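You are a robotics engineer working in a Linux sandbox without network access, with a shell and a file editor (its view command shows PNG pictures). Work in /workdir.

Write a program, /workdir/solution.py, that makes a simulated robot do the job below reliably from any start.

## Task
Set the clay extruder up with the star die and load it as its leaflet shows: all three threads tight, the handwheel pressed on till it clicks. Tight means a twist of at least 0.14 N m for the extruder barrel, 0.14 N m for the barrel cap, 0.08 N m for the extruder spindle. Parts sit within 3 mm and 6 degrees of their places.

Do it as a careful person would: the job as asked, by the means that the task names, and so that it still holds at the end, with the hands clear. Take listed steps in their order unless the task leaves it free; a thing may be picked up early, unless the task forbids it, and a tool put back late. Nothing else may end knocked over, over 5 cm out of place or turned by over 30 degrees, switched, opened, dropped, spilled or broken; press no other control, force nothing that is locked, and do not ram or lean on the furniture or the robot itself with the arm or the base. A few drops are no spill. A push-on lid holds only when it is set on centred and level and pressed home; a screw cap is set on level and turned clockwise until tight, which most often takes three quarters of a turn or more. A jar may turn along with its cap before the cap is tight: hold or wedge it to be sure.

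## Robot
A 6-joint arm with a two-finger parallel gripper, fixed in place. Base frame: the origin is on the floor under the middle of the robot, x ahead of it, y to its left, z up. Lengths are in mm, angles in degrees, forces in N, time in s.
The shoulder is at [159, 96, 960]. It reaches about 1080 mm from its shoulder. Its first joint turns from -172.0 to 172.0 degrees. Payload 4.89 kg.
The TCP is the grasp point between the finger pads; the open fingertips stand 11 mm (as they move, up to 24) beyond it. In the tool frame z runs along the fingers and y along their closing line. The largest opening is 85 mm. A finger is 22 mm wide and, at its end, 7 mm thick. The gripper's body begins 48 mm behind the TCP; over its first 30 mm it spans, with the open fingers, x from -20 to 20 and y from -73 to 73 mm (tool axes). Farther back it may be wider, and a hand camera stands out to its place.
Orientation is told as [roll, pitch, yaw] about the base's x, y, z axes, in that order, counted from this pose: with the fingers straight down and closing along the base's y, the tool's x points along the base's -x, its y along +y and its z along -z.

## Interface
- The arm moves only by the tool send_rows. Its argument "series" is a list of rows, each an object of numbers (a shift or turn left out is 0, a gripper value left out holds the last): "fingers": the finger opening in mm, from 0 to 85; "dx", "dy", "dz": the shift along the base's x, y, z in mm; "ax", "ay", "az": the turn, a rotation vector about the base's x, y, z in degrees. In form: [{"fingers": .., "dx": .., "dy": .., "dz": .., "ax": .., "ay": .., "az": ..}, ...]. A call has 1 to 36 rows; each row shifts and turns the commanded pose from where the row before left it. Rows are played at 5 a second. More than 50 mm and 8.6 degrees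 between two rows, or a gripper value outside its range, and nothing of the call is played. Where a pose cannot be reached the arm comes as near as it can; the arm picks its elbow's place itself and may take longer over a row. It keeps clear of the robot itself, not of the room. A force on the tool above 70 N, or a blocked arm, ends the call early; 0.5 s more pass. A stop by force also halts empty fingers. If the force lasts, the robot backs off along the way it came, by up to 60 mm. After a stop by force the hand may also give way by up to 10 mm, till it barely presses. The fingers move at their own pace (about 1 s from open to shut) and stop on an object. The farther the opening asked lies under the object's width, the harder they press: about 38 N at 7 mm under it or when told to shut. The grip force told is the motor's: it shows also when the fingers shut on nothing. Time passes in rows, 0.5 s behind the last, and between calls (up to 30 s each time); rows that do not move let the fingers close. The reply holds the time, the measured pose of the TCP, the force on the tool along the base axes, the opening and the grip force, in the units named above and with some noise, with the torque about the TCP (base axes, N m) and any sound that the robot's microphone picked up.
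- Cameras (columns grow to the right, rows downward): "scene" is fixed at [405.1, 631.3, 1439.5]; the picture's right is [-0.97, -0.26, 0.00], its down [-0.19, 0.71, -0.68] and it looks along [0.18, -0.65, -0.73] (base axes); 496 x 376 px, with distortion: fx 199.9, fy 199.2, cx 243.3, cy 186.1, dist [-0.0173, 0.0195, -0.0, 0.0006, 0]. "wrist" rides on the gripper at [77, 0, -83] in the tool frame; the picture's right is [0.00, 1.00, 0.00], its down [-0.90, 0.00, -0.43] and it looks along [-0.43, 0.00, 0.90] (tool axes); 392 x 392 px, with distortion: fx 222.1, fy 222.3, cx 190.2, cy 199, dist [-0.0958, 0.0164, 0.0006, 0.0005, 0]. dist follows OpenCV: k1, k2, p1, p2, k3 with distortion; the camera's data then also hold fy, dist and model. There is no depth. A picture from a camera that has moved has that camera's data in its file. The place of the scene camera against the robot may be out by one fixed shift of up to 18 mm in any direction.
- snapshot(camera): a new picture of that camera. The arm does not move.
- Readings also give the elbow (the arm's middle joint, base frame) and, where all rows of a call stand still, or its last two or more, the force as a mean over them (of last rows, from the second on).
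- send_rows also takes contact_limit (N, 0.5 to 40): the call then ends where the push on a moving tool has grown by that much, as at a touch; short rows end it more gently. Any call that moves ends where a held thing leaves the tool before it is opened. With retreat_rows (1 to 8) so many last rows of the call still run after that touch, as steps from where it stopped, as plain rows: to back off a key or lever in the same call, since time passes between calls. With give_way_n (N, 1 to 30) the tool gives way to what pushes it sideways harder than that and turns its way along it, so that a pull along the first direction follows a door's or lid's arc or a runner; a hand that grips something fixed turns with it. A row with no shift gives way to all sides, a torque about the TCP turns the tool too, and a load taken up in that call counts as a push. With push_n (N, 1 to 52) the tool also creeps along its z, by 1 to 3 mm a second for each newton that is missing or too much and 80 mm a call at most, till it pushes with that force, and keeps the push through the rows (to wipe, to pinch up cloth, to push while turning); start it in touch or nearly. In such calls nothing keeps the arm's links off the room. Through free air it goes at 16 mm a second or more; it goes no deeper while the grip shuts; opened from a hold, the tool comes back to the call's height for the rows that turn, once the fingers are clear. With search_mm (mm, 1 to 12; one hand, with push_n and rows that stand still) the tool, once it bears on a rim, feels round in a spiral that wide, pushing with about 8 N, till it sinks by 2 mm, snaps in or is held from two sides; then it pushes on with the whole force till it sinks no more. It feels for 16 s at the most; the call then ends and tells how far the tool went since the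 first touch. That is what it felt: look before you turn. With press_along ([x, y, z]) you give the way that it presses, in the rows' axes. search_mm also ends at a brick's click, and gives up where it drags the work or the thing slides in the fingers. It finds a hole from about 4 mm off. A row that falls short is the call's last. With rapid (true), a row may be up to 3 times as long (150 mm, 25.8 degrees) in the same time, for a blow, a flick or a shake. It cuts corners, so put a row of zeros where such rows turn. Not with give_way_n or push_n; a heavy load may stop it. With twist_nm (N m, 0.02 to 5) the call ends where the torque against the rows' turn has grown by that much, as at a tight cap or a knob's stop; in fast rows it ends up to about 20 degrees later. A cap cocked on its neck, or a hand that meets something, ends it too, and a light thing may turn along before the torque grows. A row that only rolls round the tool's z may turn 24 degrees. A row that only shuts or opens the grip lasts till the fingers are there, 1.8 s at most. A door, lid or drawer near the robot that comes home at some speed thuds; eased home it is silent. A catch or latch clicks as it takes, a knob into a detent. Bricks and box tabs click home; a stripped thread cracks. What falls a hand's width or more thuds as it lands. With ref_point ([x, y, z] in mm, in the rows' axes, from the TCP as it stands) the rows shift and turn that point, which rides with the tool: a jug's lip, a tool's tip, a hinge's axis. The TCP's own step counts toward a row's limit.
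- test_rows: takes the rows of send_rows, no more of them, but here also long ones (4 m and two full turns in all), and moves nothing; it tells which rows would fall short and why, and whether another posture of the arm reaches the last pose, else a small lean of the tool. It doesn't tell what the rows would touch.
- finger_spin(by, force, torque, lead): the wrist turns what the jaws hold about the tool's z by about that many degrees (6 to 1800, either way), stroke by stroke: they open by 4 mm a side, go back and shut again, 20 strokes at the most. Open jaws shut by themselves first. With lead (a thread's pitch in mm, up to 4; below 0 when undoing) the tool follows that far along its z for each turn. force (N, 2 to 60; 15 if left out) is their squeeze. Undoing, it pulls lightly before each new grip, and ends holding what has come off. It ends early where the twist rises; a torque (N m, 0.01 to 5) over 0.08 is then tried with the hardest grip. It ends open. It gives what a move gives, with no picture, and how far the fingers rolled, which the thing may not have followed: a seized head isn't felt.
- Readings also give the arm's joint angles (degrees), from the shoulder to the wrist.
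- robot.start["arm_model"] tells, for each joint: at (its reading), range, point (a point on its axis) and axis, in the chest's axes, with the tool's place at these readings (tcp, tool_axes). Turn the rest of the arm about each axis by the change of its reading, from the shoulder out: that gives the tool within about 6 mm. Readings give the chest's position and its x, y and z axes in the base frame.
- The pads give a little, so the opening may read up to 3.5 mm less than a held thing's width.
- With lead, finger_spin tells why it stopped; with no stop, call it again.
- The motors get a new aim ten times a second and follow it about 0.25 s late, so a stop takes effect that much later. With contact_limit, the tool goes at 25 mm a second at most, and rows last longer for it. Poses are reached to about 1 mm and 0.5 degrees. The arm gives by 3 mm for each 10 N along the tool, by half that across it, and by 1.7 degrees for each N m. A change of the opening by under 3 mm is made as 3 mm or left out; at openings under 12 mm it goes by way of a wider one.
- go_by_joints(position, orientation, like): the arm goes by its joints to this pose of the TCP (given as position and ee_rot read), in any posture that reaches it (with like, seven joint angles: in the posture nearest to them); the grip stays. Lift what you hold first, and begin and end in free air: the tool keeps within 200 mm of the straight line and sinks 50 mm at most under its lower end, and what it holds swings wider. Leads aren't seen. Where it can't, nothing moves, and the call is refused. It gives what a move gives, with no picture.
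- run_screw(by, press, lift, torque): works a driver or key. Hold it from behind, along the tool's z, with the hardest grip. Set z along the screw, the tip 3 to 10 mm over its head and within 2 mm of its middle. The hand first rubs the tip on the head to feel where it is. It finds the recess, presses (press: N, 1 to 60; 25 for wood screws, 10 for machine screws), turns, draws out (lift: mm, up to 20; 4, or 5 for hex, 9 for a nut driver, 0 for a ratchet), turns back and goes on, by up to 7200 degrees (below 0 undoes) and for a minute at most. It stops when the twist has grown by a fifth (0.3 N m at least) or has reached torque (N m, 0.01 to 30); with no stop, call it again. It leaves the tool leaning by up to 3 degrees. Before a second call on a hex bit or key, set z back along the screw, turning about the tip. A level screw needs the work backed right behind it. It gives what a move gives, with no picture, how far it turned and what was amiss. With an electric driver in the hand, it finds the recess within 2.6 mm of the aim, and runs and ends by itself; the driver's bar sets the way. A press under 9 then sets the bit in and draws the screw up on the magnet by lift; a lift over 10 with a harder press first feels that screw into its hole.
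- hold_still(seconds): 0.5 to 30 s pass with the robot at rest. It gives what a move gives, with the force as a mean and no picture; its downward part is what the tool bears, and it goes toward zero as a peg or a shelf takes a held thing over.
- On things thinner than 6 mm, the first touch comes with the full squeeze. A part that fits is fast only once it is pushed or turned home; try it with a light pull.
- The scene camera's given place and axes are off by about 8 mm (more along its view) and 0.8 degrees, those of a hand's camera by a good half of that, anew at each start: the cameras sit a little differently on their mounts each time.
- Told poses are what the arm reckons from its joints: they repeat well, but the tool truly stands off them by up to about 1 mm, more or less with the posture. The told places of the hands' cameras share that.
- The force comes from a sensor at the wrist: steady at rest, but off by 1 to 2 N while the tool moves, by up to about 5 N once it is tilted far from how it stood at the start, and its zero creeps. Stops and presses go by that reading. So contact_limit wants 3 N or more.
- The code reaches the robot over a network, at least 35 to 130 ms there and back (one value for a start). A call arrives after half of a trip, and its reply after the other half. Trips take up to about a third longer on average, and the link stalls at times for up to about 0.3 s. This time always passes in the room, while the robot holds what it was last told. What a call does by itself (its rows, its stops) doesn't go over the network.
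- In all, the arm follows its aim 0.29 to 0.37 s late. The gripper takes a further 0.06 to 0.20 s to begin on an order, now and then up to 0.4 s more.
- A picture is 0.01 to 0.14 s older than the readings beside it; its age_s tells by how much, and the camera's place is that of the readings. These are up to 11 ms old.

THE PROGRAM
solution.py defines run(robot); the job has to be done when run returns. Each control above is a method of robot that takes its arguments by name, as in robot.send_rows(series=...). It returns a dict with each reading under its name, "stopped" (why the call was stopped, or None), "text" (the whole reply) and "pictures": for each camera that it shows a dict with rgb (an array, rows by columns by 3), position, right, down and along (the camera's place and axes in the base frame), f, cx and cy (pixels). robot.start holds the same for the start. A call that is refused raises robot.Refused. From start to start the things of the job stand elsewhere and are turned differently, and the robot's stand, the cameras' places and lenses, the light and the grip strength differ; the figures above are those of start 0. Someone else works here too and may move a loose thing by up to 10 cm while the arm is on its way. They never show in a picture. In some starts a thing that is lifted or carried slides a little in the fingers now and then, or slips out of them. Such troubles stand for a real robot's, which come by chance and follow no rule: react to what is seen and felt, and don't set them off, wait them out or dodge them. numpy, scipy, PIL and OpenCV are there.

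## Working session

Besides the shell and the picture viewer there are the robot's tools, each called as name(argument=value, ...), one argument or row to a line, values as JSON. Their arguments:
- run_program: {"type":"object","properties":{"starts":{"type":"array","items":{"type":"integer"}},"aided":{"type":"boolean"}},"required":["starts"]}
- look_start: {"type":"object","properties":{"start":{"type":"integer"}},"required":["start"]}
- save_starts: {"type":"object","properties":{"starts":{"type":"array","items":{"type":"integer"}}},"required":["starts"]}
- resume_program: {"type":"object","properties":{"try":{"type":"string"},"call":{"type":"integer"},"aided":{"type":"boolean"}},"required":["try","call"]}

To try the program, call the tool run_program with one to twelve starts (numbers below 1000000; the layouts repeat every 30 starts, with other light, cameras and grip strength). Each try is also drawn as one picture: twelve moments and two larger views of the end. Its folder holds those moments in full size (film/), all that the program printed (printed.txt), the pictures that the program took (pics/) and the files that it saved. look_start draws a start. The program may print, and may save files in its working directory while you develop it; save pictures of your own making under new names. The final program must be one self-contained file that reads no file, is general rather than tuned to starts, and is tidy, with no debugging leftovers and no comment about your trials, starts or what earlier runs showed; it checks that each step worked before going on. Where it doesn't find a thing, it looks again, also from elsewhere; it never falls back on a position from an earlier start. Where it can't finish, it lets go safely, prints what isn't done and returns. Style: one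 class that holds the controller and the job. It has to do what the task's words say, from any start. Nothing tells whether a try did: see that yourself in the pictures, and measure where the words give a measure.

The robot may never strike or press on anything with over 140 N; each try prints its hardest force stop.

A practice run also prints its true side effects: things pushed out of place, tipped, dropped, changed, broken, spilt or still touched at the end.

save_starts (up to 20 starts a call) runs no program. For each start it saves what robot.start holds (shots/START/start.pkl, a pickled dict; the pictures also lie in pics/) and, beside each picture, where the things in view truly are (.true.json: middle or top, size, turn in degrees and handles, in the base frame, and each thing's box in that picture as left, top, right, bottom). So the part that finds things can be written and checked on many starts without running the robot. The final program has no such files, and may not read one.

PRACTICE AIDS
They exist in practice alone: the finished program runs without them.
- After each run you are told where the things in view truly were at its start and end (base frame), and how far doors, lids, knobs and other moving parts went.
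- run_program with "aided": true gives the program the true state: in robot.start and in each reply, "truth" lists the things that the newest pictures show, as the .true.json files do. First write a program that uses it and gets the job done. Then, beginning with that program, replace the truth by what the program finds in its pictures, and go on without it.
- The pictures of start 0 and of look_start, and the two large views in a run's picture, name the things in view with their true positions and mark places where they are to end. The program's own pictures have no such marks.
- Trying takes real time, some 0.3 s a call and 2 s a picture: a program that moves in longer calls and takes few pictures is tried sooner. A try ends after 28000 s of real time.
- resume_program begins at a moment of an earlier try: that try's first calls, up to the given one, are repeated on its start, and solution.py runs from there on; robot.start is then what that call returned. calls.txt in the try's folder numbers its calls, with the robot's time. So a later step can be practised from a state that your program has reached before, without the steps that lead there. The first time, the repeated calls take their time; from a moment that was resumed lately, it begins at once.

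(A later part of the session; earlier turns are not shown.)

```bash
cd /workdir && cat src/10_motion.py src/20_looking.py
```

```text
class ExtruderJob:
    """The controller and the job.  What goes wrong raises RuntimeError, and the step is tried again."""

    def __init__(self, robot):
        self.robot = robot
        self.state = robot.start
        self.aim = self.tool
        self.mount = invert(self.tool) @ camera_pose(robot.start['pictures']['wrist'])
        self.table_colour = TABLE_COLOUR
        self.bench = self.leaflet = self.hole = None
        self.loose, self.last_seen = {}, {}
        self.tilts = {name: set(RESTS.get(name, [0])[:1]) for name in SHAPES}
        self.held, self.empty_width = None, 0.0
        self.fitted, self.stack_top, self.touch_error = [], SEAT_TOP, 0.0
        self.clicked = False

    # ---- The room as obstacles

    def on_axis(self, height):
        return apply(self.bench, UP * height)

    def room_distance(self, points, without=None):
        """Distance of points from the furniture, the assembly and the loose things, the table aside."""
        x, y, z = np.moveaxis(apply(invert(self.bench), points), -1, 0)
        along, behind, _ = np.moveaxis(apply(invert(self.leaflet), points), -1, 0)
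        lean = np.radians(LEAFLET_LEAN)
        leaflet = np.maximum.reduce([z * np.sin(lean) - behind * np.cos(lean), LEAFLET_LEFT - along, z - LEAFLET_TOP])
        nearest = np.minimum.reduce([SIDE_WALL - x, BACK_WALL - y, leaflet - 3])
        if without != 'stack':
            nearest = np.minimum(nearest, np.maximum.reduce([np.hypot(x, y) - 28, z - self.stack_top, STAND_TOP - z]))
        low = z < 160
        x, y, z, points = x[low], y[low], z[low], points[low]
        near = [np.maximum.reduce([x0 - x, x - x1, y0 - y, y - y1, z0 - z, z - z1])
                for x0, x1, y0, y1, z0, z1 in FURNITURE]
        near += [part_distance(name, pose, points) - 3 * (name == 'handwheel')
                 for name, pose in self.loose.items() if name != without]
        nearest[low] = np.minimum(nearest[low], np.minimum.reduce(near))
        return nearest

    def clearance(self, poses, opening, load=None, without=None):
        """Room around hand, arm and load (name, pose in the tool) at each pose; negative where it can't be had."""
        poses = np.reshape(poses, (-1, 4, 4))
        _, reachable, links = solve_arm(poses)
        room = np.full(len(poses), -100.0)
        if not reachable.any():
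            return room
        spheres = hand_spheres(opening)
        hand = apply(poses[reachable], spheres[:, :3])
        pedestal = np.linalg.norm(hand[..., :2] - ARM_FOOT[:2], axis=-1) - 150
        above_table = 4 * (hand[..., 2] - spheres[:, 3] - TABLE_Z)
        gaps = [np.minimum(self.room_distance(hand, without), pedestal) - spheres[:, 3], above_table,
                self.room_distance(links[reachable], without) - 55]
        if load:
            gaps.append(self.room_distance(apply(poses[reachable] @ load[1], skin(load[0])), without))
        room[reachable] = np.hstack(gaps).min(1)
        return room

    def in_sight(self, eyes, points, without=None):
        """For each eye, the share of points that nothing in the room hides from it."""
        points = np.reshape(points, (1, -1, 1, 3))
        rays = points + unit(np.reshape(eyes, (-1, 1, 1, 3)) - points) * np.arange(4, 150, 7.0)[:, None]
        return (self.room_distance(rays, without).min(2) > 0).mean(1)

    # ---- Moving

    @property
    def tool(self):
        rotation = Rotation.from_euler('xyz', self.state['ee_rot'], degrees=True).as_matrix()
        return make_pose(self.state['position'], rotation @ HAND_DOWN)

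    @property
    def width(self):
        return float(np.clip(self.state['width'], 0, 85))

    def send(self, rows, **options):
        """Play rows; returns why they were stopped, or None."""
        self.state = self.robot.send_rows(series=rows, **options)
        stopped = self.state['stopped']
        self.clicked |= bool(re.search('heard:.*(snap|click)', self.state['text']))
        if stopped or 'push_n' in options:
            self.aim = self.tool
        if self.held and (self.width < self.empty_width or 'left the tool' in (stopped or '')):
            name, self.held = self.held[0], None
            self.last_seen[name] = self.tool[:3, 3]
            self.tilts[name] |= set(RESTS.get(name, ()))
            raise RuntimeError(f'the {name} slipped out of the fingers')
        return stopped

    def follow(self, poses, rest=2, **options):
        """Go through poses, a row each; returns why the move was stopped, or None."""
        poses = list(poses) + [poses[-1]] * rest
        for first in range(0, len(poses), 36):
            rows = []
            for pose in poses[first:first + 36]:
                step = np.r_[pose[:3, 3] - self.aim[:3, 3], turn_of(pose[:3, :3] @ self.aim[:3, :3].T)]
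                rows.append(dict(zip(('dx', 'dy', 'dz', 'ax', 'ay', 'az'), np.round(step, 4).tolist())))
                self.aim = pose
            stopped = self.send(rows, **options)
            if stopped:
                return stopped
        return None

    def move(self, goal, step=10.0, **options):
        return self.follow(line(self.aim, goal, step), **options)

    def settle(self, goal):
        """Go to a nearby pose and take out what the arm misses it by; a small hop gets it over its dead band."""
        self.move(goal)
        for hop in (0.8, 0, 0.8):
            if (np.linalg.norm((goal - self.tool)[:2, 3]) < 0.4
                    and np.linalg.norm(turn_of((invert(goal) @ self.tool)[:3, :3])) < 0.6):
                break
            self.aim = self.tool
            self.move(shifted(goal, UP * hop))

    def set_fingers(self, opening):
        self.send([{'fingers': float(np.clip(opening, 0, 85))}])

    @staticmethod
    def raised(pose, level):
        """The pose lifted to a level, drawn in towards the arm as far as its reach demands."""
        inward = unit((ARM_FOOT - pose[:3, 3]) * [1, 1, 0])
        for pull in range(0, 200, 10):
            high = shifted(pose, UP * max(level - pose[2, 3], 0) + inward * pull)
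            if solve_arm(high[None])[1][0]:
                return high
        return pose

    @staticmethod
    def swing(start, goal, step):
        """Poses between two others, evenly by the joints, easing in and out."""
        first, last = solve_arm(np.array([start, goal]))[0]
        rough = np.array([tool_pose(first + (last - first) * s) for s in np.linspace(0, 1, 9)])
        length = np.linalg.norm(np.diff(rough[:, :3, 3], axis=0), axis=1).max()
        angle = np.linalg.norm(turn_of(rough[1:, :3, :3] @ rough[:-1, :3, :3].transpose(0, 2, 1)), axis=1).max()
        count = int(np.ceil(8 * 1.25 * max(length / step, angle / 8.0, 1e-3)))
        share = np.arange(1, count + 1) / count
        share = (share + share * share * (3 - 2 * share)) / 2
        return np.array([tool_pose(first + (last - first) * s) for s in share])

    def route(self, goal):
        """The lowest free way to a pose, or None: up, across (if need be, by the front of the stand) and down."""
        def room(poses):
            return self.clearance(poses, self.width, self.held).min()

        front = apply(self.bench, [-60, -120, 0])
        facing = np.degrees(np.arctan2(front[1], front[0] - ARM_FOOT[0])) - 12
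        for level, detour in itertools.product(TABLE_Z + np.arange(50, 420, 25), (False, True)):
            stations = [self.raised(self.aim, level), self.raised(goal, level)]
            if detour:
                roll = solve_arm(np.array(stations))[0][:, 5].mean()
                stations.insert(1, make_pose([*front[:2], level], hand_rotation(facing - roll)))
            legs = list(zip(stations, stations[1:]))
            across = np.vstack([self.swing(a, b, 15.0) for a, b in legs])
            wanted = 14 if level < TABLE_Z + 150 else np.clip(room([stations[0], stations[-1]]) - 1, 5, 14)
            if room(across) < wanted or self.held and apply(across @ self.held[1], skin(self.held[0]))[..., 2].min() < TABLE_Z + 20:
                continue
            ends = (self.aim, stations[0]), (goal, stations[-1])
            if all(room(line(end, station, 6.0)) > min(room(end), 3) - 1.5 for end, station in ends):
                return np.vstack([line(self.aim, stations[0], 20.0),
                                  *[self.swing(a, b, 30.0 if self.held else 42.0) for a, b in legs],
                                  line(stations[-1], goal, 20.0)])
        return None

    def effort(self, poses, room, ample=7.0):
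        """What it costs to use poses: turning the wrist, and having less than ample room."""
        rolls, now = solve_arm(poses)[0][:, 5], solve_arm(self.aim[None])[0][0, 5]
        cost = 0.05 * np.abs(rolls - now) + 0.08 * np.abs(rolls) + 60 * (1 - np.minimum(room / ample, 1))
        return np.where(room > 0.2 * ample, cost, np.inf)

    def travel(self, poses, costs=(0,)):
        """Go through free air to the cheapest of some poses that there is a way to; returns its index."""
        for index in np.argsort(costs)[:min(np.isfinite(costs).sum(), 10)]:
            way = self.route(poses[index])
            if way is not None:
                stopped = self.follow(way)
                if stopped:
                    raise RuntimeError(stopped)
                error = invert(poses[index]) @ self.tool
                if np.linalg.norm(error[:3, 3]) > 2 or np.linalg.norm(turn_of(error[:3, :3])) > 1:
                    self.aim = self.tool
                    self.move(poses[index])
                return index
        raise RuntimeError('there is no free way for the arm')

    # ---- Looking

    def look(self, camera='wrist'):
        picture = self.robot.snapshot(camera=camera)['pictures'][camera]
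        if camera == 'scene':
            return read_picture(picture, camera_pose(picture))
        view = dict(read_picture(picture, self.tool @ self.mount), tool=self.tool)
        view['hidden'] = covered(view, self.tool, hand_solids(self.width), 4)
        return coloured(view, self.table_colour)

    def look_at(self, target, distance, close=False, without=None):
        """Take a picture of a point from as steeply above as the arm allows; a close one with the hand upright."""
        offset = apply(self.mount, unit(np.array([0, -0.47 if close else -0.15, 1])) * distance)
        rotations = [hand_rotation(yaw, tilt) for tilt in range(-20, 41, 10) for yaw in range(0, 360, 15)]
        poses = np.array([make_pose(target - rotation @ offset, rotation) for rotation in rotations])
        eyes = (poses @ self.mount)[:, :3, 3]
        costs = self.effort(poses, self.clearance(poses, self.width), 25) + 2 * np.degrees(np.arccos(unit(eyes - target)[:, 2]))
        self.travel(poses, costs + 100 * (1 - self.in_sight(eyes, target + ring(20, 0, 6), without)))
        return self.look()

    def first_views(self):
        """The scene camera's picture, then the hand camera's all around."""
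        yield self.look('scene')
        for pan in (0, 35, -35, 70, -70):
            facing = turn(UP * pan)
            self.follow(self.swing(self.aim, make_pose(ARM_FOOT + facing @ [400, 130, 120], facing @ HAND_DOWN), 40.0))
            yield self.look()
            yield self.look('scene')

    def find_bench(self):
        """Find the stand, and with it the bench; learn the table's colour."""
        for view in self.first_views():
            score, self.bench = guess_bench(view)
            if score < 0.95:
                continue
            self.leaflet = self.bench @ make_pose([0, LEAFLET_FOOT - 80, 0])
            view = self.look_at(apply(self.bench, [20, 0, STAND_TOP]), 340)
            self.table_colour = np.median(view['tint'][~self.on_table(view)['hidden']], 0)
            view = coloured(view, self.table_colour)
            for reach in (70, 12):
                score, self.bench = refine(view, 'bench', self.bench, reach, turning=True)
            if score > 0.5:
                self.leaflet = self.bench @ make_pose([0, LEAFLET_FOOT - 60, 0])
                return view
        raise RuntimeError('the stand is nowhere to be seen')

    def calibrate(self, overview):
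        """Fix the seat's place, and how the camera sits on the hand, by looking at the seat from all sides."""
        seat, sightings = self.on_axis(SEAT_TOP), []
        facing = solve_arm(make_pose(seat, HAND_DOWN)[None])[0][0, 0]
        for roll, height, back in ((-150, 30, 77), (-90, 35, 0), (-60, 130, 77), (30, 30, 77), (90, 35, 0), (120, 130, 77)):
            rotation = hand_rotation(facing - roll)
            pose = make_pose(seat + UP * height - rotation[:, 0] * back, rotation)
            if self.clearance(pose, self.width)[0] > 3:
                self.travel([pose])
                view = self.look()
                score, found = refine(view, 'seat', make_pose(seat), 45)
                if score > 0.45:
                    sightings.append((view, project(view, found[:3, 3])))
        if len(sightings) < 4:
            raise RuntimeError('the seat on the stand cannot be made out')

        def misfit(numbers):
            change = make_pose(numbers[:3], turn(numbers[3:6]))
            errors = [project(dict(view, pose=view['pose'] @ change), seat + np.r_[numbers[6:], 0]) - pixel
                      for view, pixel in sightings]
            return np.r_[np.ravel(errors), 0.03 * numbers[:3], 0.3 * numbers[3:6]]

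        numbers = least_squares(misfit, np.zeros(8)).x
        self.mount = self.mount @ make_pose(numbers[:3], turn(numbers[3:6]))
        overview['pose'] = overview['tool'] @ self.mount
        self.bench = refine(overview, 'bench', self.bench, 12, turning=True)[1]
        self.bench[:2, 3] = seat[:2] + numbers[6:]

    def survey(self, overview):
        """Look the table over for the leaflet's edge and the loose things."""
        views = [overview] + [self.look_at(apply(self.bench, spot), 300) for spot in SURVEY]
        leaflet = fit_leaflet(views, self.bench)
        self.leaflet = self.leaflet if leaflet is None else leaflet
        for view in views:
            self.notice(view)

    def on_table(self, view):
        """The view with all but the open table hidden."""
        rows, columns = np.indices(view['hidden'].shape)
        spots = on_plane(view, np.c_[columns.ravel(), rows.ravel()], TABLE_Z).reshape(*rows.shape, 3)
        x, y, _ = np.moveaxis(apply(invert(self.bench), spots), -1, 0)
        outside = (x < FAR_END) | (x > SIDE_WALL - 2) | (y < FRONT_EDGE + 2) | (apply(invert(self.leaflet), spots)[..., 1] > -3)
        solids = [box(*each) for each in FURNITURE] + [cylinder(24, STAND_TOP, self.stack_top)]
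        return hide(view, outside | covered(view, self.bench, solids, 1))

    def sightings(self, view, table):
        """The loose things that a picture shows, by name."""
        matches = []
        for name in SHAPES.keys() - self.fitted:
            for tilt in self.tilts[name]:
                matches += [(score + HEAD_START.get(name, 0), name, pose)
                            for score, pose in candidates(table, name, resting(name, tilt))
                            if score > 0.42 and shown(table, name, pose) > 0.6]
        if self.hole is not None and 'spindle' not in self.fitted:
            score, pose = refine(view, 'knob', make_pose(self.hole), 6)
            matches += [(2, 'spindle', pose)] * (score > 0.45)
        found = {}
        for _, name, pose in sorted(matches, key=lambda each: -each[0]):
            if name not in found and not overlaps(name, pose, found):
                found[name] = pose
        return found

    def notice(self, view):
        """Bring the list of loose things up to date with a picture."""
        table = self.on_table(view)
        found = self.sightings(view, table)
        others = {name: pose for name, pose in self.loose.items() if name not in found and not (
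            shown(table, name, pose) > 0.9 and (overlaps(name, pose, found) or match(table, name, pose, 8)[0] < 0.3))}
        found = {name: pose for name, pose in found.items() if not overlaps(name, pose, others)}
        self.loose = {**others, **found}
        self.last_seen.update({name: pose[:3, 3] for name, pose in found.items()})

    def locate(self, name):
        """Find a part, if need be by searching the table, and fix its pose from close by."""
        spots = [(apply(self.bench, spot), 300) for spot in SURVEY]
        spots += [(spot, 210) for spot in apply(self.bench, grid((-200, -60, 80, 220), (-110, 10, 130), 0))]
        if name in self.last_seen:
            spots.insert(0, (np.r_[self.last_seen[name][:2], TABLE_Z], 300))
        for spot, distance in spots:
            for _ in range(3):
                if name in self.loose:
                    points = apply(self.loose[name], skin(name))
                    top = np.r_[points.mean(0)[:2], points[:, 2].max()]
                    view = self.look_at(top, 170 if np.ptp(points[:, :2], axis=0).max() > 60 else 120, True, name)
                    self.loose.pop(name)
                    self.notice(view)
                    if name in self.loose and np.linalg.norm(apply(self.loose[name], skin(name)).mean(0) - points.mean(0)) < 15:
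                        return with_balls(view, self.loose[name]) if name == 'handwheel' else self.loose[name]
            self.notice(self.look_at(spot, distance))
        raise RuntimeError(f'the {name} is nowhere to be seen')

    def find_hole(self):
        """Fix the place of the hole in the spindle block."""
        mouth = make_pose(apply(self.bench, [*BLOCK_HOLE[:2], BLOCK_TOP]))
        for distance in (120, 160, 200):
            score, found = refine(self.look_at(mouth[:3, 3], distance, True), 'hole', mouth, 14)
            if score > 0.4:
                self.hole = found[:3, 3] - UP * (BLOCK_TOP - BLOCK_HOLE[2])
                return
        raise RuntimeError('the hole in the spindle block cannot be made out')
```

```bash
cd /workdir && cat src/30_handling.py src/40_job.py src/dev_base.py
```

```text
    # ---- Picking up and putting down

    def grasps(self, name, pose):
        """Ways to take a part as (cost, tool pose, way in, opening, grip); the cheapest leave it ready to fit."""
        standing = abs(pose[2, 2]) > 0.7
        heading = np.degrees(np.arctan2(*pose[1::-1, 0 if standing else 2]))
        yaws = heading + np.arange(0, 360, 180 if not standing else 60 if name == 'handwheel' else 10)
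        plans = []
        for tilt, grip in itertools.product((0, 15, -15, 30, -30, 45, -45), GRIPS[name]):
            width, height, floor = grip
            ready = tilt == 0 and grip == GRIPS[name][0] and pose[2, 2] > 0.7
            lowest = pose[2, 3] + floor if ready else TABLE_Z + 2.5
            poses = np.array([grasp_pose(apply(pose, UP * height), hand_rotation(yaw, tilt), width, lowest) for yaw in yaws])
            spheres = hand_spheres(width + 3)
            fits = (part_distance(name, pose, apply(poses, spheres[:, :3])) - spheres[:, 3]).min(1) > 0
            cost = np.maximum(np.abs(lean_of(invert(poses) @ pose)), abs(tilt))
            cost += 0 if ready else 100 + 0.8 * abs(height - 0.55 * SHAPES[name][-1][2])
            for gap, ways in itertools.product((20, 10), ([UP] * len(poses), -poses[:, :3, 2])[:1 + bool(tilt)]):
                room = np.min([self.clearance(shifted(poses, np.multiply(ways, back)), width + gap, None, name)
                               for back in (0, 15, 45)], 0)
                costs = cost + self.effort(poses, np.where(fits, room, -1)) + 1.5 * (20 - gap)
                plans += [(*each, width + gap, grip) for each in zip(costs, poses, ways) if np.isfinite(each[0])]
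            if plans and ready:
                break
        return plans

    def pick(self, name):
        """Take a part up; returns whether it is held as it has to be fitted."""
        pose = self.locate(name)
        plans = self.grasps(name, pose)
        if not plans:
            raise RuntimeError(f'there is no room to take the {name}')
        index = self.travel([shifted(goal, way * 45) for _, goal, way, *_ in plans], [plan[0] for plan in plans])
        _, goal, way, opening, grip = plans[index]
        self.set_fingers(opening)
        self.confirm(name, pose, goal, opening)
        self.settle(shifted(goal, way * 22))
        if self.move(goal, 2.5, contact_limit=6):
            self.loose.pop(name, None)
            raise RuntimeError(f'the fingers touched something on their way to the {name}')
        self.grip(name, pose, grip)
        self.lift(way, sideways=abs(pose[2, 2]) < 0.7)
        return grip == GRIPS[name][0] and abs(lean_of(self.held[1])) < 3

    def confirm(self, name, pose, goal, opening):
        """A last look, since things may have been moved while the arm was on its way."""
        self.loose.pop(name)
        view = self.look()
        self.notice(view)
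        now = self.loose.get(name)
        if now is None and shown(self.on_table(view), name, pose) < 0.8:
            now = self.loose[name] = pose
        if now is None or np.linalg.norm(middle(name, now) - middle(name, pose)) > 5:
            raise RuntimeError(f'the {name} has been moved')
        if self.clearance(goal, opening, None, name)[0] < -1:
            raise RuntimeError(f'something is in the way of the {name}')

    def grip(self, name, pose, grip):
        """Close the fingers on a part, and work out how it lies between them."""
        width, height, _ = grip
        asked = width - (3 if 'log' in name else 10)
        self.set_fingers(asked)
        self.loose.pop(name, None)
        if not asked + 1.5 < self.width < width + 3:
            self.set_fingers(width + 16)
            raise RuntimeError(f'the fingers did not close on the {name}')
        inside = invert(self.tool) @ pose
        rotation = turn([0, 180 + lean_of(inside), 0])
        self.held = name, make_pose(apply(inside, UP * height) * [1, 0, 1] - rotation[:, 2] * height, rotation)
        self.empty_width = (asked + self.width) / 2

    def lift(self, way, sideways):
        """Lift the load clear; a lying one may have to come away from what it lies against."""
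        ways = np.vstack([way, unit(ring(0.35, 1, 8))] if sideways else [way])
        room = np.sum([np.minimum(self.clearance(shifted(np.array([self.aim] * len(ways)), ways * up), self.width, self.held), 5)
                       for up in (8, 16, 30, 45)], 0)
        stopped = self.move(shifted(self.aim, ways[room.argmax()] * 45), 6.0, contact_limit=15)
        if stopped:
            raise RuntimeError(stopped)

    def holding(self, spots, tilt=0.0):
        """Tool poses, at all yaws, that have the load's origin at spots and its axis at a tilt."""
        rotations = [hand_rotation(yaw, lean_of(self.held[1]) - tilt) for yaw in range(0, 360, 15)]
        return np.array([make_pose(spot - rotation @ self.held[1][:3, 3], rotation) for spot in spots for rotation in rotations])

    def hover(self, goals, lift, costs=0, without=None):
        """Carry the load to a place that high over the handiest of some tool poses, which is returned."""
        above, opening = shifted(goals, UP * (lift + 15)), self.width + 16
        room = np.minimum(self.clearance(above, opening, self.held), self.clearance(goals, opening, None, without))
        goal = goals[self.travel(above, costs + self.effort(above, room))]
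        self.settle(shifted(goal, UP * lift))
        return goal

    def release(self):
        """Open the fingers and draw the hand up, clear of the part; returns where the part was let go."""
        name, inside = self.held
        pose, self.held = self.tool @ inside, None
        self.set_fingers(self.width + 14)
        self.rise(apply(pose, skin(name))[:, 2].max() + 35)
        return pose

    def rise(self, level):
        self.move(self.raised(self.aim, level))

    def put_down(self):
        """Set the held part down on a free spot, upright if the grip allows; the spindle stands in its block."""
        name, inside = self.held
        lean = lean_of(inside)
        if name == 'spindle' and abs(lean) < 57:
            goal = self.hover(self.holding([self.hole]), BLOCK_TOP + 2)
            self.move(goal, 1.2, contact_limit=5)
            if self.tool[2, 3] > goal[2, 3] + 20:
                self.send([{}] * 3, push_n=8, search_mm=4, press_along=[0, 0, -1])
                self.move(shifted(self.aim, UP * (goal[2, 3] - self.aim[2, 3])), 1.2, contact_limit=5)
            if self.tool[2, 3] < goal[2, 3] + 20:
                self.release()
                self.loose[name] = make_pose(self.hole)
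                return
            self.rise(self.tool[2, 3] + 30)
        lying = 95.5 if name == 'barrel' else 90.0
        tilt = 0 if abs(lean) < 57 and name != 'spindle' else np.copysign(lying if abs(lean) < 147 else 180, lean)
        spots = apply(self.bench, grid(range(-220, 240, 20), range(-150, 170, 20), 0))
        costs = (0.1 * np.abs(np.linalg.norm((spots - ARM_FOOT)[:, :2], axis=1) - 620)
                 + 0.04 * np.linalg.norm(spots - self.aim[:3, 3], axis=1) - np.minimum(self.room_distance(spots + UP * 5), 80))
        best = np.argsort(costs)[:8]
        goals = self.holding(spots[best] + resting(name, tilt, 0)[:3, 3], tilt)
        goals[:, :2, 3] -= (goals @ inside)[:, :2, 2] * SHAPES[name][-1][2] / 2
        goal = self.hover(goals, 10, np.repeat(costs[best], len(goals) // len(best)))
        self.move(shifted(goal, -UP * 6), 1.0, contact_limit=4)
        pose = self.release()
        self.loose[name], self.last_seen[name] = pose, pose[:3, 3]
        self.tilts[name].add(abs(tilt))

    def fetch(self, name):
        """End up holding a part upright from above, putting it down to take it anew as often as that needs."""
        for _ in range(4):
            if self.pick(name):
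                return
            self.put_down()
        raise RuntimeError(f'the {name} could not be taken from above')

    # ---- Fitting

    def foot_height(self):
        return (self.tool @ self.held[1])[2, 3] - TABLE_Z

    def twist_in(self):
        """Press the load down lightly and turn it clockwise, which seats it or starts its thread."""
        self.send([{'az': -8.0}] * 8 + [{}] * 2, push_n=8)

    def set_in(self, name):
        """Bring the held part to its place on the assembly, feeling for the way in where it catches on the rim."""
        rim, home, _ = STEPS[name]
        goals = self.holding([self.on_axis(home)])
        self.hover(goals, rim + 6 - home, 0.3 * np.abs(solve_arm(goals)[0][:, 5] + 40), 'stack')
        self.move(shifted(self.aim, UP * (home - self.foot_height() - 1.5 * (name not in FILLING))), 0.9, contact_limit=4)
        if name not in FILLING:
            self.twist_in()
        if self.foot_height() > home + (3 if name in FILLING else 1.3):
            self.send([{}] * 3, push_n=6 if name in FILLING else 10, search_mm=4)
            if name not in FILLING:
                self.twist_in()
        if self.foot_height() > home + (3 if name in FILLING else 1.6):
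            raise RuntimeError(f'the {name} does not go in')

    def over_axis(self, height, roll=None):
        """The upright tool pose at a height over the seat, with the wrist at a roll or as it is."""
        joints = solve_arm(np.array([make_pose(self.on_axis(height), HAND_DOWN), self.aim]))[0]
        return make_pose(self.on_axis(height), hand_rotation(joints[0, 0] - (joints[1, 5] if roll is None else roll)))

    def feel(self, height):
        """Touch the assembly's top with the fingertips; returns how far it stands over a height."""
        goal = self.over_axis(height + self.touch_error + tip_reach(12))
        self.set_fingers(12)
        self.settle(shifted(goal, UP * 9))
        self.move(shifted(self.aim, -UP * 14), 0.6, contact_limit=4)
        return self.tool[2, 3] - goal[2, 3]

    def wrench(self, width, torque):
        """Grip hard and turn on in small steps; returns whether the twist was reached."""
        roll = np.clip(solve_arm(self.aim[None])[0][0, 5], -150, 40)
        self.settle(self.over_axis(self.tool[2, 3] - TABLE_Z, roll))
        zero = self.robot.hold_still(seconds=0.5)['torque'][2]
        self.set_fingers(width - 12)
        turned, twist = 0.0, 0.0
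        while twist < torque and turned < (110 if twist > 0.2 * torque else 24):
            step = 1.0 if twist > 0.65 * torque else 3.0
            self.follow([spun(self.aim, -step, self.aim[:3, 3])])
            turned, twist = turned + step, self.state['torque'][2] - zero
        self.set_fingers(width + 14)
        return twist >= torque

    def tighten(self, name):
        """Run the part that is in the fingers down its thread and make it tight."""
        pitch, torque = THREADS[name]
        self.held = None
        for _ in range(6):
            self.state = self.robot.finger_spin(by=1300, force=30, torque=round(torque * 2 / 3, 2), lead=pitch)
            self.aim = self.tool
            if self.state['fingers rolled'] < 1290 and self.wrench(GRIPS[name][0][0], torque):
                return True
        return False

    def press_home(self):
        """With the fingertips on the handwheel, press harder and harder till it clicks."""
        for force in (12, 22, 32, 42, 52):
            if not self.clicked:
                self.send([{}] * 8, push_n=force)
        return self.clicked

    def in_barrel(self, name):
        """Whether a look down the barrel shows that part on top."""
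        view = self.look_at(self.on_axis(self.stack_top + 2), 115, True)
        top = project(view, self.on_axis(FILLING[name]) + ring(4, 0))
        return sample(view['maps'][MARKS[name][0][0]], top).mean() > 0.4

    def fit(self, name):
        """One step of the leaflet, checked."""
        _, home, face = STEPS[name]
        if name == 'spindle' and self.hole is None:
            self.find_hole()
        self.fetch(name)
        self.clicked = False
        self.set_in(name)
        gripped = self.tool
        done = self.tighten(name) if name in THREADS else self.release() is not None
        top = face if name in FILLING else home + SHAPES[name][-1][2]
        self.stack_top = max(self.stack_top, top)
        self.rise(TABLE_Z + self.stack_top + 35)
        if name in FILLING and not self.in_barrel(name):
            raise RuntimeError(f'the {name} is not in the barrel')
        if 'log' not in name:
            if name in FILLING:
                self.travel([self.over_axis(face + 45)])
            excess = self.feel(face)
            if name == 'handwheel':
                done = self.press_home()
                self.rise(TABLE_Z + face + 35)
                excess = self.feel(face)
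            self.rise(TABLE_Z + self.stack_top + 45)
            if not done or abs(excess) > 1.2:
                raise RuntimeError(f'the {name} does not sit right')
        self.fitted.append(name)

    # ---- The job

    def recover(self):
        """After a mishap: get clear, and put down what is still held."""
        self.rise(self.tool[2, 3] + 45)
        if self.held:
            self.put_down()

    def prepare(self):
        overview = self.find_bench()
        self.calibrate(overview)
        self.travel([self.over_axis(SEAT_TOP + 45)])
        self.touch_error += self.feel(SEAT_TOP)
        self.rise(TABLE_Z + SEAT_TOP + 45)
        self.set_fingers(70)
        self.survey(overview)

    def attempt(self, step, *arguments):
        """Try a step till it works; returns whether it did."""
        for attempt in range(8):
            try:
                if attempt:
                    self.recover()
                step(*arguments)
                return True
            except (RuntimeError, self.robot.Refused) as trouble:
                print(f'Trouble: {trouble}.')
        return False

    def withdraw(self):
        """Let go of anything still held and take the hand clear."""
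        self.recover()
        self.rise(TABLE_Z + 300)

    def run(self):
        if self.attempt(self.prepare):
            for name in STEPS:
                if not self.attempt(self.fit, name):
                    break
        self.attempt(self.withdraw)
        left = [name for name in STEPS if name not in self.fitted]
        print('Not done: fitting the ' + ', the '.join(left) + '.' if left else 'The extruder is set up and loaded.')


def run(robot):
    ExtruderJob(robot).run()


import pickle, time, os
np.set_printoptions(suppress=True,linewidth=200,precision=2)
NAMES={'star die':'die','nylon seal':'seal','pink clay log':'pink log','yellow clay log':'yellow log','teal clay log':'teal log','white piston':'piston','extruder barrel':'barrel','barrel cap':'cap','extruder spindle':'spindle','red handwheel':'handwheel','ribbon die':'ribbon die','hair die':'hair die'}
def true_pose(t):
    R=turn([0,0,t['yaw']+180*(t['name']=='extruder spindle' and t['tilt']>45)])@turn([0,t['tilt'],0])
    return make_pose(np.array(t['centre'])+[0,0,0]-R[:,2]*t['size'][2]/2,R)
def centre_of(name,P): return apply(P,UP*SHAPES[name][-1][2]/2)
```

```bash
cd /workdir && cat tmp/off.py tmp/ds.py tmp/e1.py tmp/e2.py tmp/e2s.py tmp/e3.py tmp/lay.py tmp/v.py tmp/c.py; ls runs; ls runs/007_start32 | head -50; cat shots/0/pics/*scene.true.json | head -c 3000
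```

```text
import sys,glob,pickle,cv2,numpy as np,os,types
SRC=sorted(glob.glob('/workdir/src/[0-9]*.py'))
code=''.join(open(f).read() for f in SRC)+open('/workdir/src/dev_base.py').read()
fn=f'/workdir/tmp/core_now.py';open(fn,'w').write(code)
S=types.ModuleType('S');exec(compile(code,fn,'exec'),S.__dict__)
from m import mont
ST=pickle.load(open('/workdir/shots/0/start.pkl','rb'))
def job(start=None):
    class R: pass
    R.start=start or ST
    return S.ExtruderJob(R)
def views(run): return [pickle.load(open(f,'rb')) for f in sorted(glob.glob(f'/workdir/runs/{run}/v*.pkl'))]
def view(j,d):
    v=dict(S.read_picture(d['pic'],d['tool']@j.mount),tool=d['tool']);v['rgb']=np.asarray(d['pic']['rgb'],np.float32)
    v['hidden']=S.covered(v,d['tool'],S.hand_solids(min(d['width'],85)),4)
    return S.coloured(v,j.table_colour)
from off import *
M=pickle.load(open('/workdir/tmp/mounts.pkl','rb'))
def setup(r):
    V=views(r);j=job();j.mount=M[r];j.bench=V[-1]['bench'];v=view(j,V[0]);j.leaflet=j.bench@S.make_pose([0,160,0]);j.table_colour=np.median(v['tint'][~j.on_table(v)['hidden']],0)
    j.leaflet=S.fit_leaflet([view(j,d) for d in V[:5]],j.bench)
    return j,V
def truths(V):
    T={}
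    for d in V:
        for t in d['truth']:
            if t['name'] in S.NAMES: T[S.NAMES[t['name']]]=S.true_pose(t)
        yield dict(T)
def g8(m): return (np.clip(m,0,1)*255).astype(np.uint8)[...,None].repeat(3,2)
if __name__=='__main__':
    ims=[]
    for a in sys.argv[2:]:
        r,i=a.split(':');r=[k for k in M if k.endswith('t'+r)][0];j,V=setup(r);v=view(j,V[int(i)-1]);t=j.on_table(v)
        ims+=[(255*(v['rgb'][...,::-1]/255)**.7).astype(np.uint8)]+[g8(t['maps'][k]) for k in sys.argv[1].split(',')]
    mont(ims,2*(1+len(sys.argv[1].split(','))) if len(sys.argv[1].split(','))<2 else 1+len(sys.argv[1].split(',')),'a.png')
from off import *
import time
M=pickle.load(open('mounts.pkl','rb'))
E={};t0=time.time();n=0
for r in list(M)[int(sys.argv[1])::2]:
    V=views(r);j=job();j.mount=V[0]['mount'];j.bench=V[0]['bench'];tb=V[-1]['bench']
    q=[];j.travel=lambda *a:0;j.look=lambda c='wrist':view(j,q.pop(0));j.look_at=lambda *a:j.look()
    j.first_views=lambda:iter([0]);q[:]=[V[0]];S.guess_bench=lambda v,b=j.bench:(2,b)
    ov=j.find_bench();e0=(S.invert(tb)@j.bench)
    q[:]=[d for d in V if d['tag']=='calib'];j.clearance=lambda *a:[9];j.calibrate(ov);del j.clearance
    e=S.invert(tb)@j.bench;dm=S.invert(M[r])@j.mount
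    q[:]=V[1:5];j.survey(ov);l=S.invert(j.bench)@j.leaflet
    print(r,'first',e0[:2,3],'cal',e[:2,3],S.turn_of(e[:3,:3])[2].round(1),'dm',dm[:3,3],S.turn_of(dm[:3,:3]),'leaf',l[1,3].round(),S.turn_of(l[:3,:3])[2].round(1),j.table_colour)
    T={}
    for i,d in enumerate(V):
        for t in d['truth']:
            if t['name'] in S.NAMES: T[S.NAMES[t['name']]]=S.true_pose(t)
        if i<4 or d['tag']=='calib': continue
        if i>4: j.notice(view(j,d));n+=1
        bad=[]
        for k in S.SHAPES:
            if k not in T: continue
            if k not in j.loose: bad.append('no '+k);continue
            er=np.linalg.norm((S.centre_of(k,T[k])-S.centre_of(k,j.loose[k]))[:2]);a=np.degrees(np.arccos(min(1,T[k][:3,2]@j.loose[k][:3,2])))
            if er>6 or a>8: bad.append(f'{k} {er:.0f}mm {a:.0f}deg')
            if k==d['tag']: E.setdefault(k,[]).append(er)
        if bad: print('    ',i+1,d['tag'],bad)
print((time.time()-t0)/n)
for k in E: print(k,np.array(E[k]))
from ds import *
R={};F={};MS={}
for r in list(M)[int(sys.argv[1])::2]:
    j,V=setup(r)
    for i,(d,T) in enumerate(zip(V,truths(V))):
        if i in (6,8,9,10): continue
        v=view(j,d);t=j.on_table(v)
        for name in S.SHAPES:
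            C=[c for c in S.candidates(t,name,S.resting(name,*j.tilts[name])) if S.shown(t,name,c[1])>.6];hit=False
            vis=S.shown(t,name,T[name]) if name in T else 0
            for s,P in C:
                if name in T and np.linalg.norm((S.centre_of(name,P)-S.centre_of(name,T[name]))[:2])<9:
                    if not hit: R.setdefault(name,[]).append([s,*(S.centre_of(name,P)-S.centre_of(name,T[name]))[:2],np.linalg.norm(P[:3,3]-v['pose'][:3,3]),vis,int(r[-2:].strip('t')),i+1,d['tag']==name])
                    hit=True
                else:
                    near=[k for k in T if S.overlaps(name,P,{k:T[k]})]
                    F.setdefault(name,[]).append((round(s,2),near[0] if near else tuple(S.apply(S.invert(j.bench),P[:3,3])[:2].round().tolist()),r[-2:],i+1))
            if vis>.95 and not hit: MS.setdefault(name,[]).append((r[-2:],i+1,round(np.linalg.norm(T[name][:3,3]-v['pose'][:3,3]))))
pickle.dump((R,F,MS),open(f'e2_{sys.argv[1]}.pkl','wb'))
import pickle,numpy as np
np.set_printoptions(suppress=True,linewidth=200,precision=2)
A=[pickle.load(open(f'e2_{k}.pkl','rb')) for k in (0,1)]
for k in A[0][0]:
    a=np.array(A[0][0][k]+A[1][0][k]);F=A[0][1].get(k,[])+A[1][1].get(k,[]);MS=A[0][2].get(k,[])+A[1][2].get(k,[])
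    e=np.hypot(a[:,1],a[:,2]);f=a[:,4]>.95;c=a[:,7]>0
    print('%-11s'%k,len(a),'score',np.percentile(a[f,0],[0,5,50]),'err',np.percentile(e[f],[50,95]),'close',(np.sqrt((e[c]**2).mean()).round(2),a[c,0].min().round(2)) if c.any() else '','low',[(int(x[5]),int(x[6])) for x in a[f&(a[:,0]<.42)]][:5],'miss',MS[:5],len(MS))
    G={}
    for s,n,r,i in F:
        if s>.38: G.setdefault(n if isinstance(n,str) else 'none',[]).append((s,r,i)+(() if isinstance(n,str) else n))
    print('      false',{n:(len(g),sorted(g)[::-1][:3 if n=='none' else 1]) for n,g in G.items()})
from ds import *
def outline(im,v,name,P,col,sc=1):
    for c in S.SHAPES[name]:
        px=S.project(v,S.apply(P,S.cylinder(*c)))
        if px.min()>-500: cv2.polylines(im,[cv2.convexHull(np.round(((px+.5)*sc-.5)*8).astype(np.int32))],True,col,1,cv2.LINE_AA,3)
if __name__=='__main__':
  ims=[]
  for a in sys.argv[1:]:
    r,i,name=a.split(':');r=[k for k in M if k.endswith('t'+r)][0];j,V=setup(r);v=view(j,V[int(i)-1]);t=j.on_table(v);T=list(truths(V))[int(i)-1]
    im=cv2.resize((255*(v['rgb'][...,::-1]/255)**.7).astype(np.uint8),None,fx=2,fy=2,interpolation=cv2.INTER_CUBIC)
    outline(im,v,name,T[name],(0,255,0),2);print(a,'true score',S.match(t,name,T[name],3)[0],S.apply(S.invert(j.bench),T[name][:3,3]),[x for x in V[int(i)-1]['truth'] if S.NAMES.get(x['name'])==name])
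    for s,P in S.candidates(t,name,S.resting(name,*j.tilts[name]))[:1]: outline(im,v,name,P,(0,0,255),2);print(s,S.apply(S.invert(j.bench),P[:3,3]))
    ims.append(im)
  mont(ims,2,'a.png')
from util import *
from scipy.spatial.transform import Rotation as Rot
import itertools
FIX={'spindle block':(150,0),'hair die':(-185,125),'ribbon die':(-65,125),'green lid':(-279,-145),'red lid':(-352,-145),'wooden tray':(-330,105)}
def truth(s):
    t=json.load(open(f'/workdir/shots/{s}/pics/000_scene.true.json'))['things']+json.load(open(f'/workdir/shots/{s}/pics/000_wrist.true.json'))['things']
    return {x['name']:x for x in t}
def rz(a):
    c,s=np.cos(np.radians(a)),np.sin(np.radians(a));return np.array([[c,-s],[s,c]])
def ortho(p,z,x0=-100,x1=1200,y0=-900,y1=900,r=3):
    X,Y=np.meshgrid(np.arange(x0,x1,r),np.arange(y0,y1,r))
    P=np.stack([X.ravel(),Y.ravel(),np.full(X.size,z)],1)
    uv=proj(p,P).astype(np.float32)
    uv[(P-p['position'])@p['along']<100]=-1
    return cv2.remap(p['rgb'],uv[:,0].reshape(X.shape),uv[:,1].reshape(X.shape),cv2.INTER_LINEAR),X,Y
def frame(s):
    D=truth(s)
    for k in FIX:
        if k in D:
            a=D[k]['yaw'];return np.array(D[k]['centre'][:2])-rz(a)@FIX[k],a
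    return None
if __name__=='__main__':
    for s in range(30):
        f=frame(s)
        if f is not None: print(s,f[0].round(),f[1],(rz(-f[1])@(f[0]-[60,0])).round())
        else:
            p=load(s)['pictures']['scene'];im,X,Y=ortho(p,800);im=im.astype(float)
            m=((im[...,2]>1.5*im[...,0])&(im[...,2]>im[...,1]*1.25)&(im[...,2]>40)).astype(np.uint8)
            n,l,st,c=cv2.connectedComponentsWithStats(m)
            print(s,'?',[(int(X[0,0]+3*c[i,0]),int(Y[0,0]+3*c[i,1]),int(st[i,4]*9)) for i in range(1,n) if st[i,4]*9>4000])
import sys,glob,pickle,cv2,numpy as np
from m import mont
# v.py run scale cols idx...
run=sys.argv[1];sc=float(sys.argv[2]);cols=int(sys.argv[3]);ims=[]
fs=sorted(glob.glob(f'/workdir/runs/{run}/v*.pkl')) if len(sys.argv)==4 else [f'/workdir/runs/{run}/v{int(i):03d}.pkl' for i in sys.argv[4:]]
for f in fs:
    d=pickle.load(open(f,'rb'))
    im=cv2.resize((255*(d['pic']['rgb'][:,:,::-1]/255.)**.8).astype(np.uint8),None,fx=sc,fy=sc,interpolation=cv2.INTER_AREA if sc<1 else cv2.INTER_CUBIC)
    cv2.putText(im,f[-7:-4]+' '+d['tag'],(5,15),0,0.5,(0,0,255),2);ims.append(im)
mont(ims,cols,'/workdir/tmp/a.png')
from off import *
from z2 import crop
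import sys
# c.py run z w scale cols idx...
run=sys.argv[1];ims=[]
for i in sys.argv[6:]:
    d=pickle.load(open(f'/workdir/runs/{run}/v{int(i):03d}.pkl','rb'))
    v=S.read_picture(d['pic'],d['tool']@d['mount']) if d['camera']=='wrist' else S.read_picture(d['pic'],S.camera_pose(d['pic']))
    z=sys.argv[2]; v['rgb']=np.asarray(d['pic']['rgb'],np.float32)
    p=S.apply(d['tool'],[0,0,float(z[1:])]) if z[0]=='t' else S.apply(d['bench'],eval(z) if ',' in z else [0,0,float(z)])
    im=crop(v,p,int(sys.argv[3]),float(sys.argv[4]));cv2.putText(im,i+' '+d['tag'],(5,15),0,0.5,(0,0,255),2);ims.append(im)
mont(ims,int(sys.argv[5]),'a.png')
002_start1
004_start4
005_start16
006_start1
006_start4
007_start30
007_start32
007_start33
007_start35
007_start38
007_start39
007_start41
007_start46
007_start48
007_start49
007_start50
007_start53
008_start30
009_start30
010_start30
011_start30
012_start30
013_start30
014_start30
015_start30
016_start30
017_start30
018_start30
019_start30
020_start30
021_start30
022_start30
calls.txt
film
film.png
pics
printed.txt
solution.py
v001.pkl
v002.pkl
v003.pkl
v004.pkl
v005.pkl
v006.pkl
v007.pkl
v008.pkl
v009.pkl
v010.pkl
v011.pkl
v012.pkl
v013.pkl
v014.pkl
v015.pkl
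v016.pkl
v017.pkl
v018.pkl
v019.pkl
v020.pkl
v021.pkl
v022.pkl
{"time_s": 0.0, "things": [{"name": "star die", "centre": [530.0, 135.0, 746.0], "size": [28.0, 28.0, 13.0], "yaw": 60.0, "tilt": 0, "foot_top_z": [740.0, 753.0], "box": [243, 206, 250, 212]}, {"name": "nylon seal", "centre": [760.0, 329.0, 744.0], "size": [28.0, 28.0, 9.0], "yaw": 124.0, "tilt": 0, "foot_top_z": [740.0, 749.0], "box": [171, 234, 179, 241]}, {"name": "pink clay log", "centre": [687.0, 229.0, 748.0], "size": [21.0, 21.0, 16.0], "yaw": 117.0, "tilt": 0, "foot_top_z": [740.0, 756.0], "box": [200, 216, 206, 222]}, {"name": "yellow clay log", "centre": [626.0, 260.0, 748.0], "size": [21.0, 21.0, 16.0], "yaw": -90.0, "tilt": 0, "foot_top_z": [740.0, 756.0], "box": [212, 226, 217, 232]}, {"name": "teal clay log", "centre": [731.0, 199.0, 748.0], "size": [21.0, 21.0, 16.0], "yaw": -142.0, "tilt": 0, "foot_top_z": [740.0, 756.0], "box": [193, 208, 199, 214]}, {"name": "white piston", "centre": [962.0, 121.0, 747.0], "size": [22.0, 22.0, 14.0], "yaw": -86.0, "tilt": 0, "foot_top_z": [740.0, 754.0], "box": [153, 185, 159, 190]}, {"name": "extruder barrel", "centre": [818.0, 141.0, 760.0], "size": [46.0, 46.0, 90.0], "yaw": -94.0, "tilt": 96, "foot_top_z": [733.0, 788.0], "box": [172, 186, 191, 205]}, {"name": "barrel cap", "centre": [558.0, 240.0, 750.0], "size": [42.0, 42.0, 20.0], "yaw": 177.0, "tilt": 0, "foot_top_z": [740.0, 760.0], "box": [227, 223, 238, 235]}, {"name": "extruder spindle", "centre": [619.0, 60.0, 753.0], "size": [26.0, 26.0, 63.0], "yaw": 103.0, "tilt": 90, "foot_top_z": [740.0, 766.0], "box": [229, 185, 234, 197]}, {"name": "red handwheel", "centre": [909.0, 75.0, 750.0], "size": [54.0, 48.0, 21.0], "yaw": 156.0, "tilt": 0, "foot_top_z": [740.0, 761.0], "box": [166, 177, 177, 186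]}]}
```

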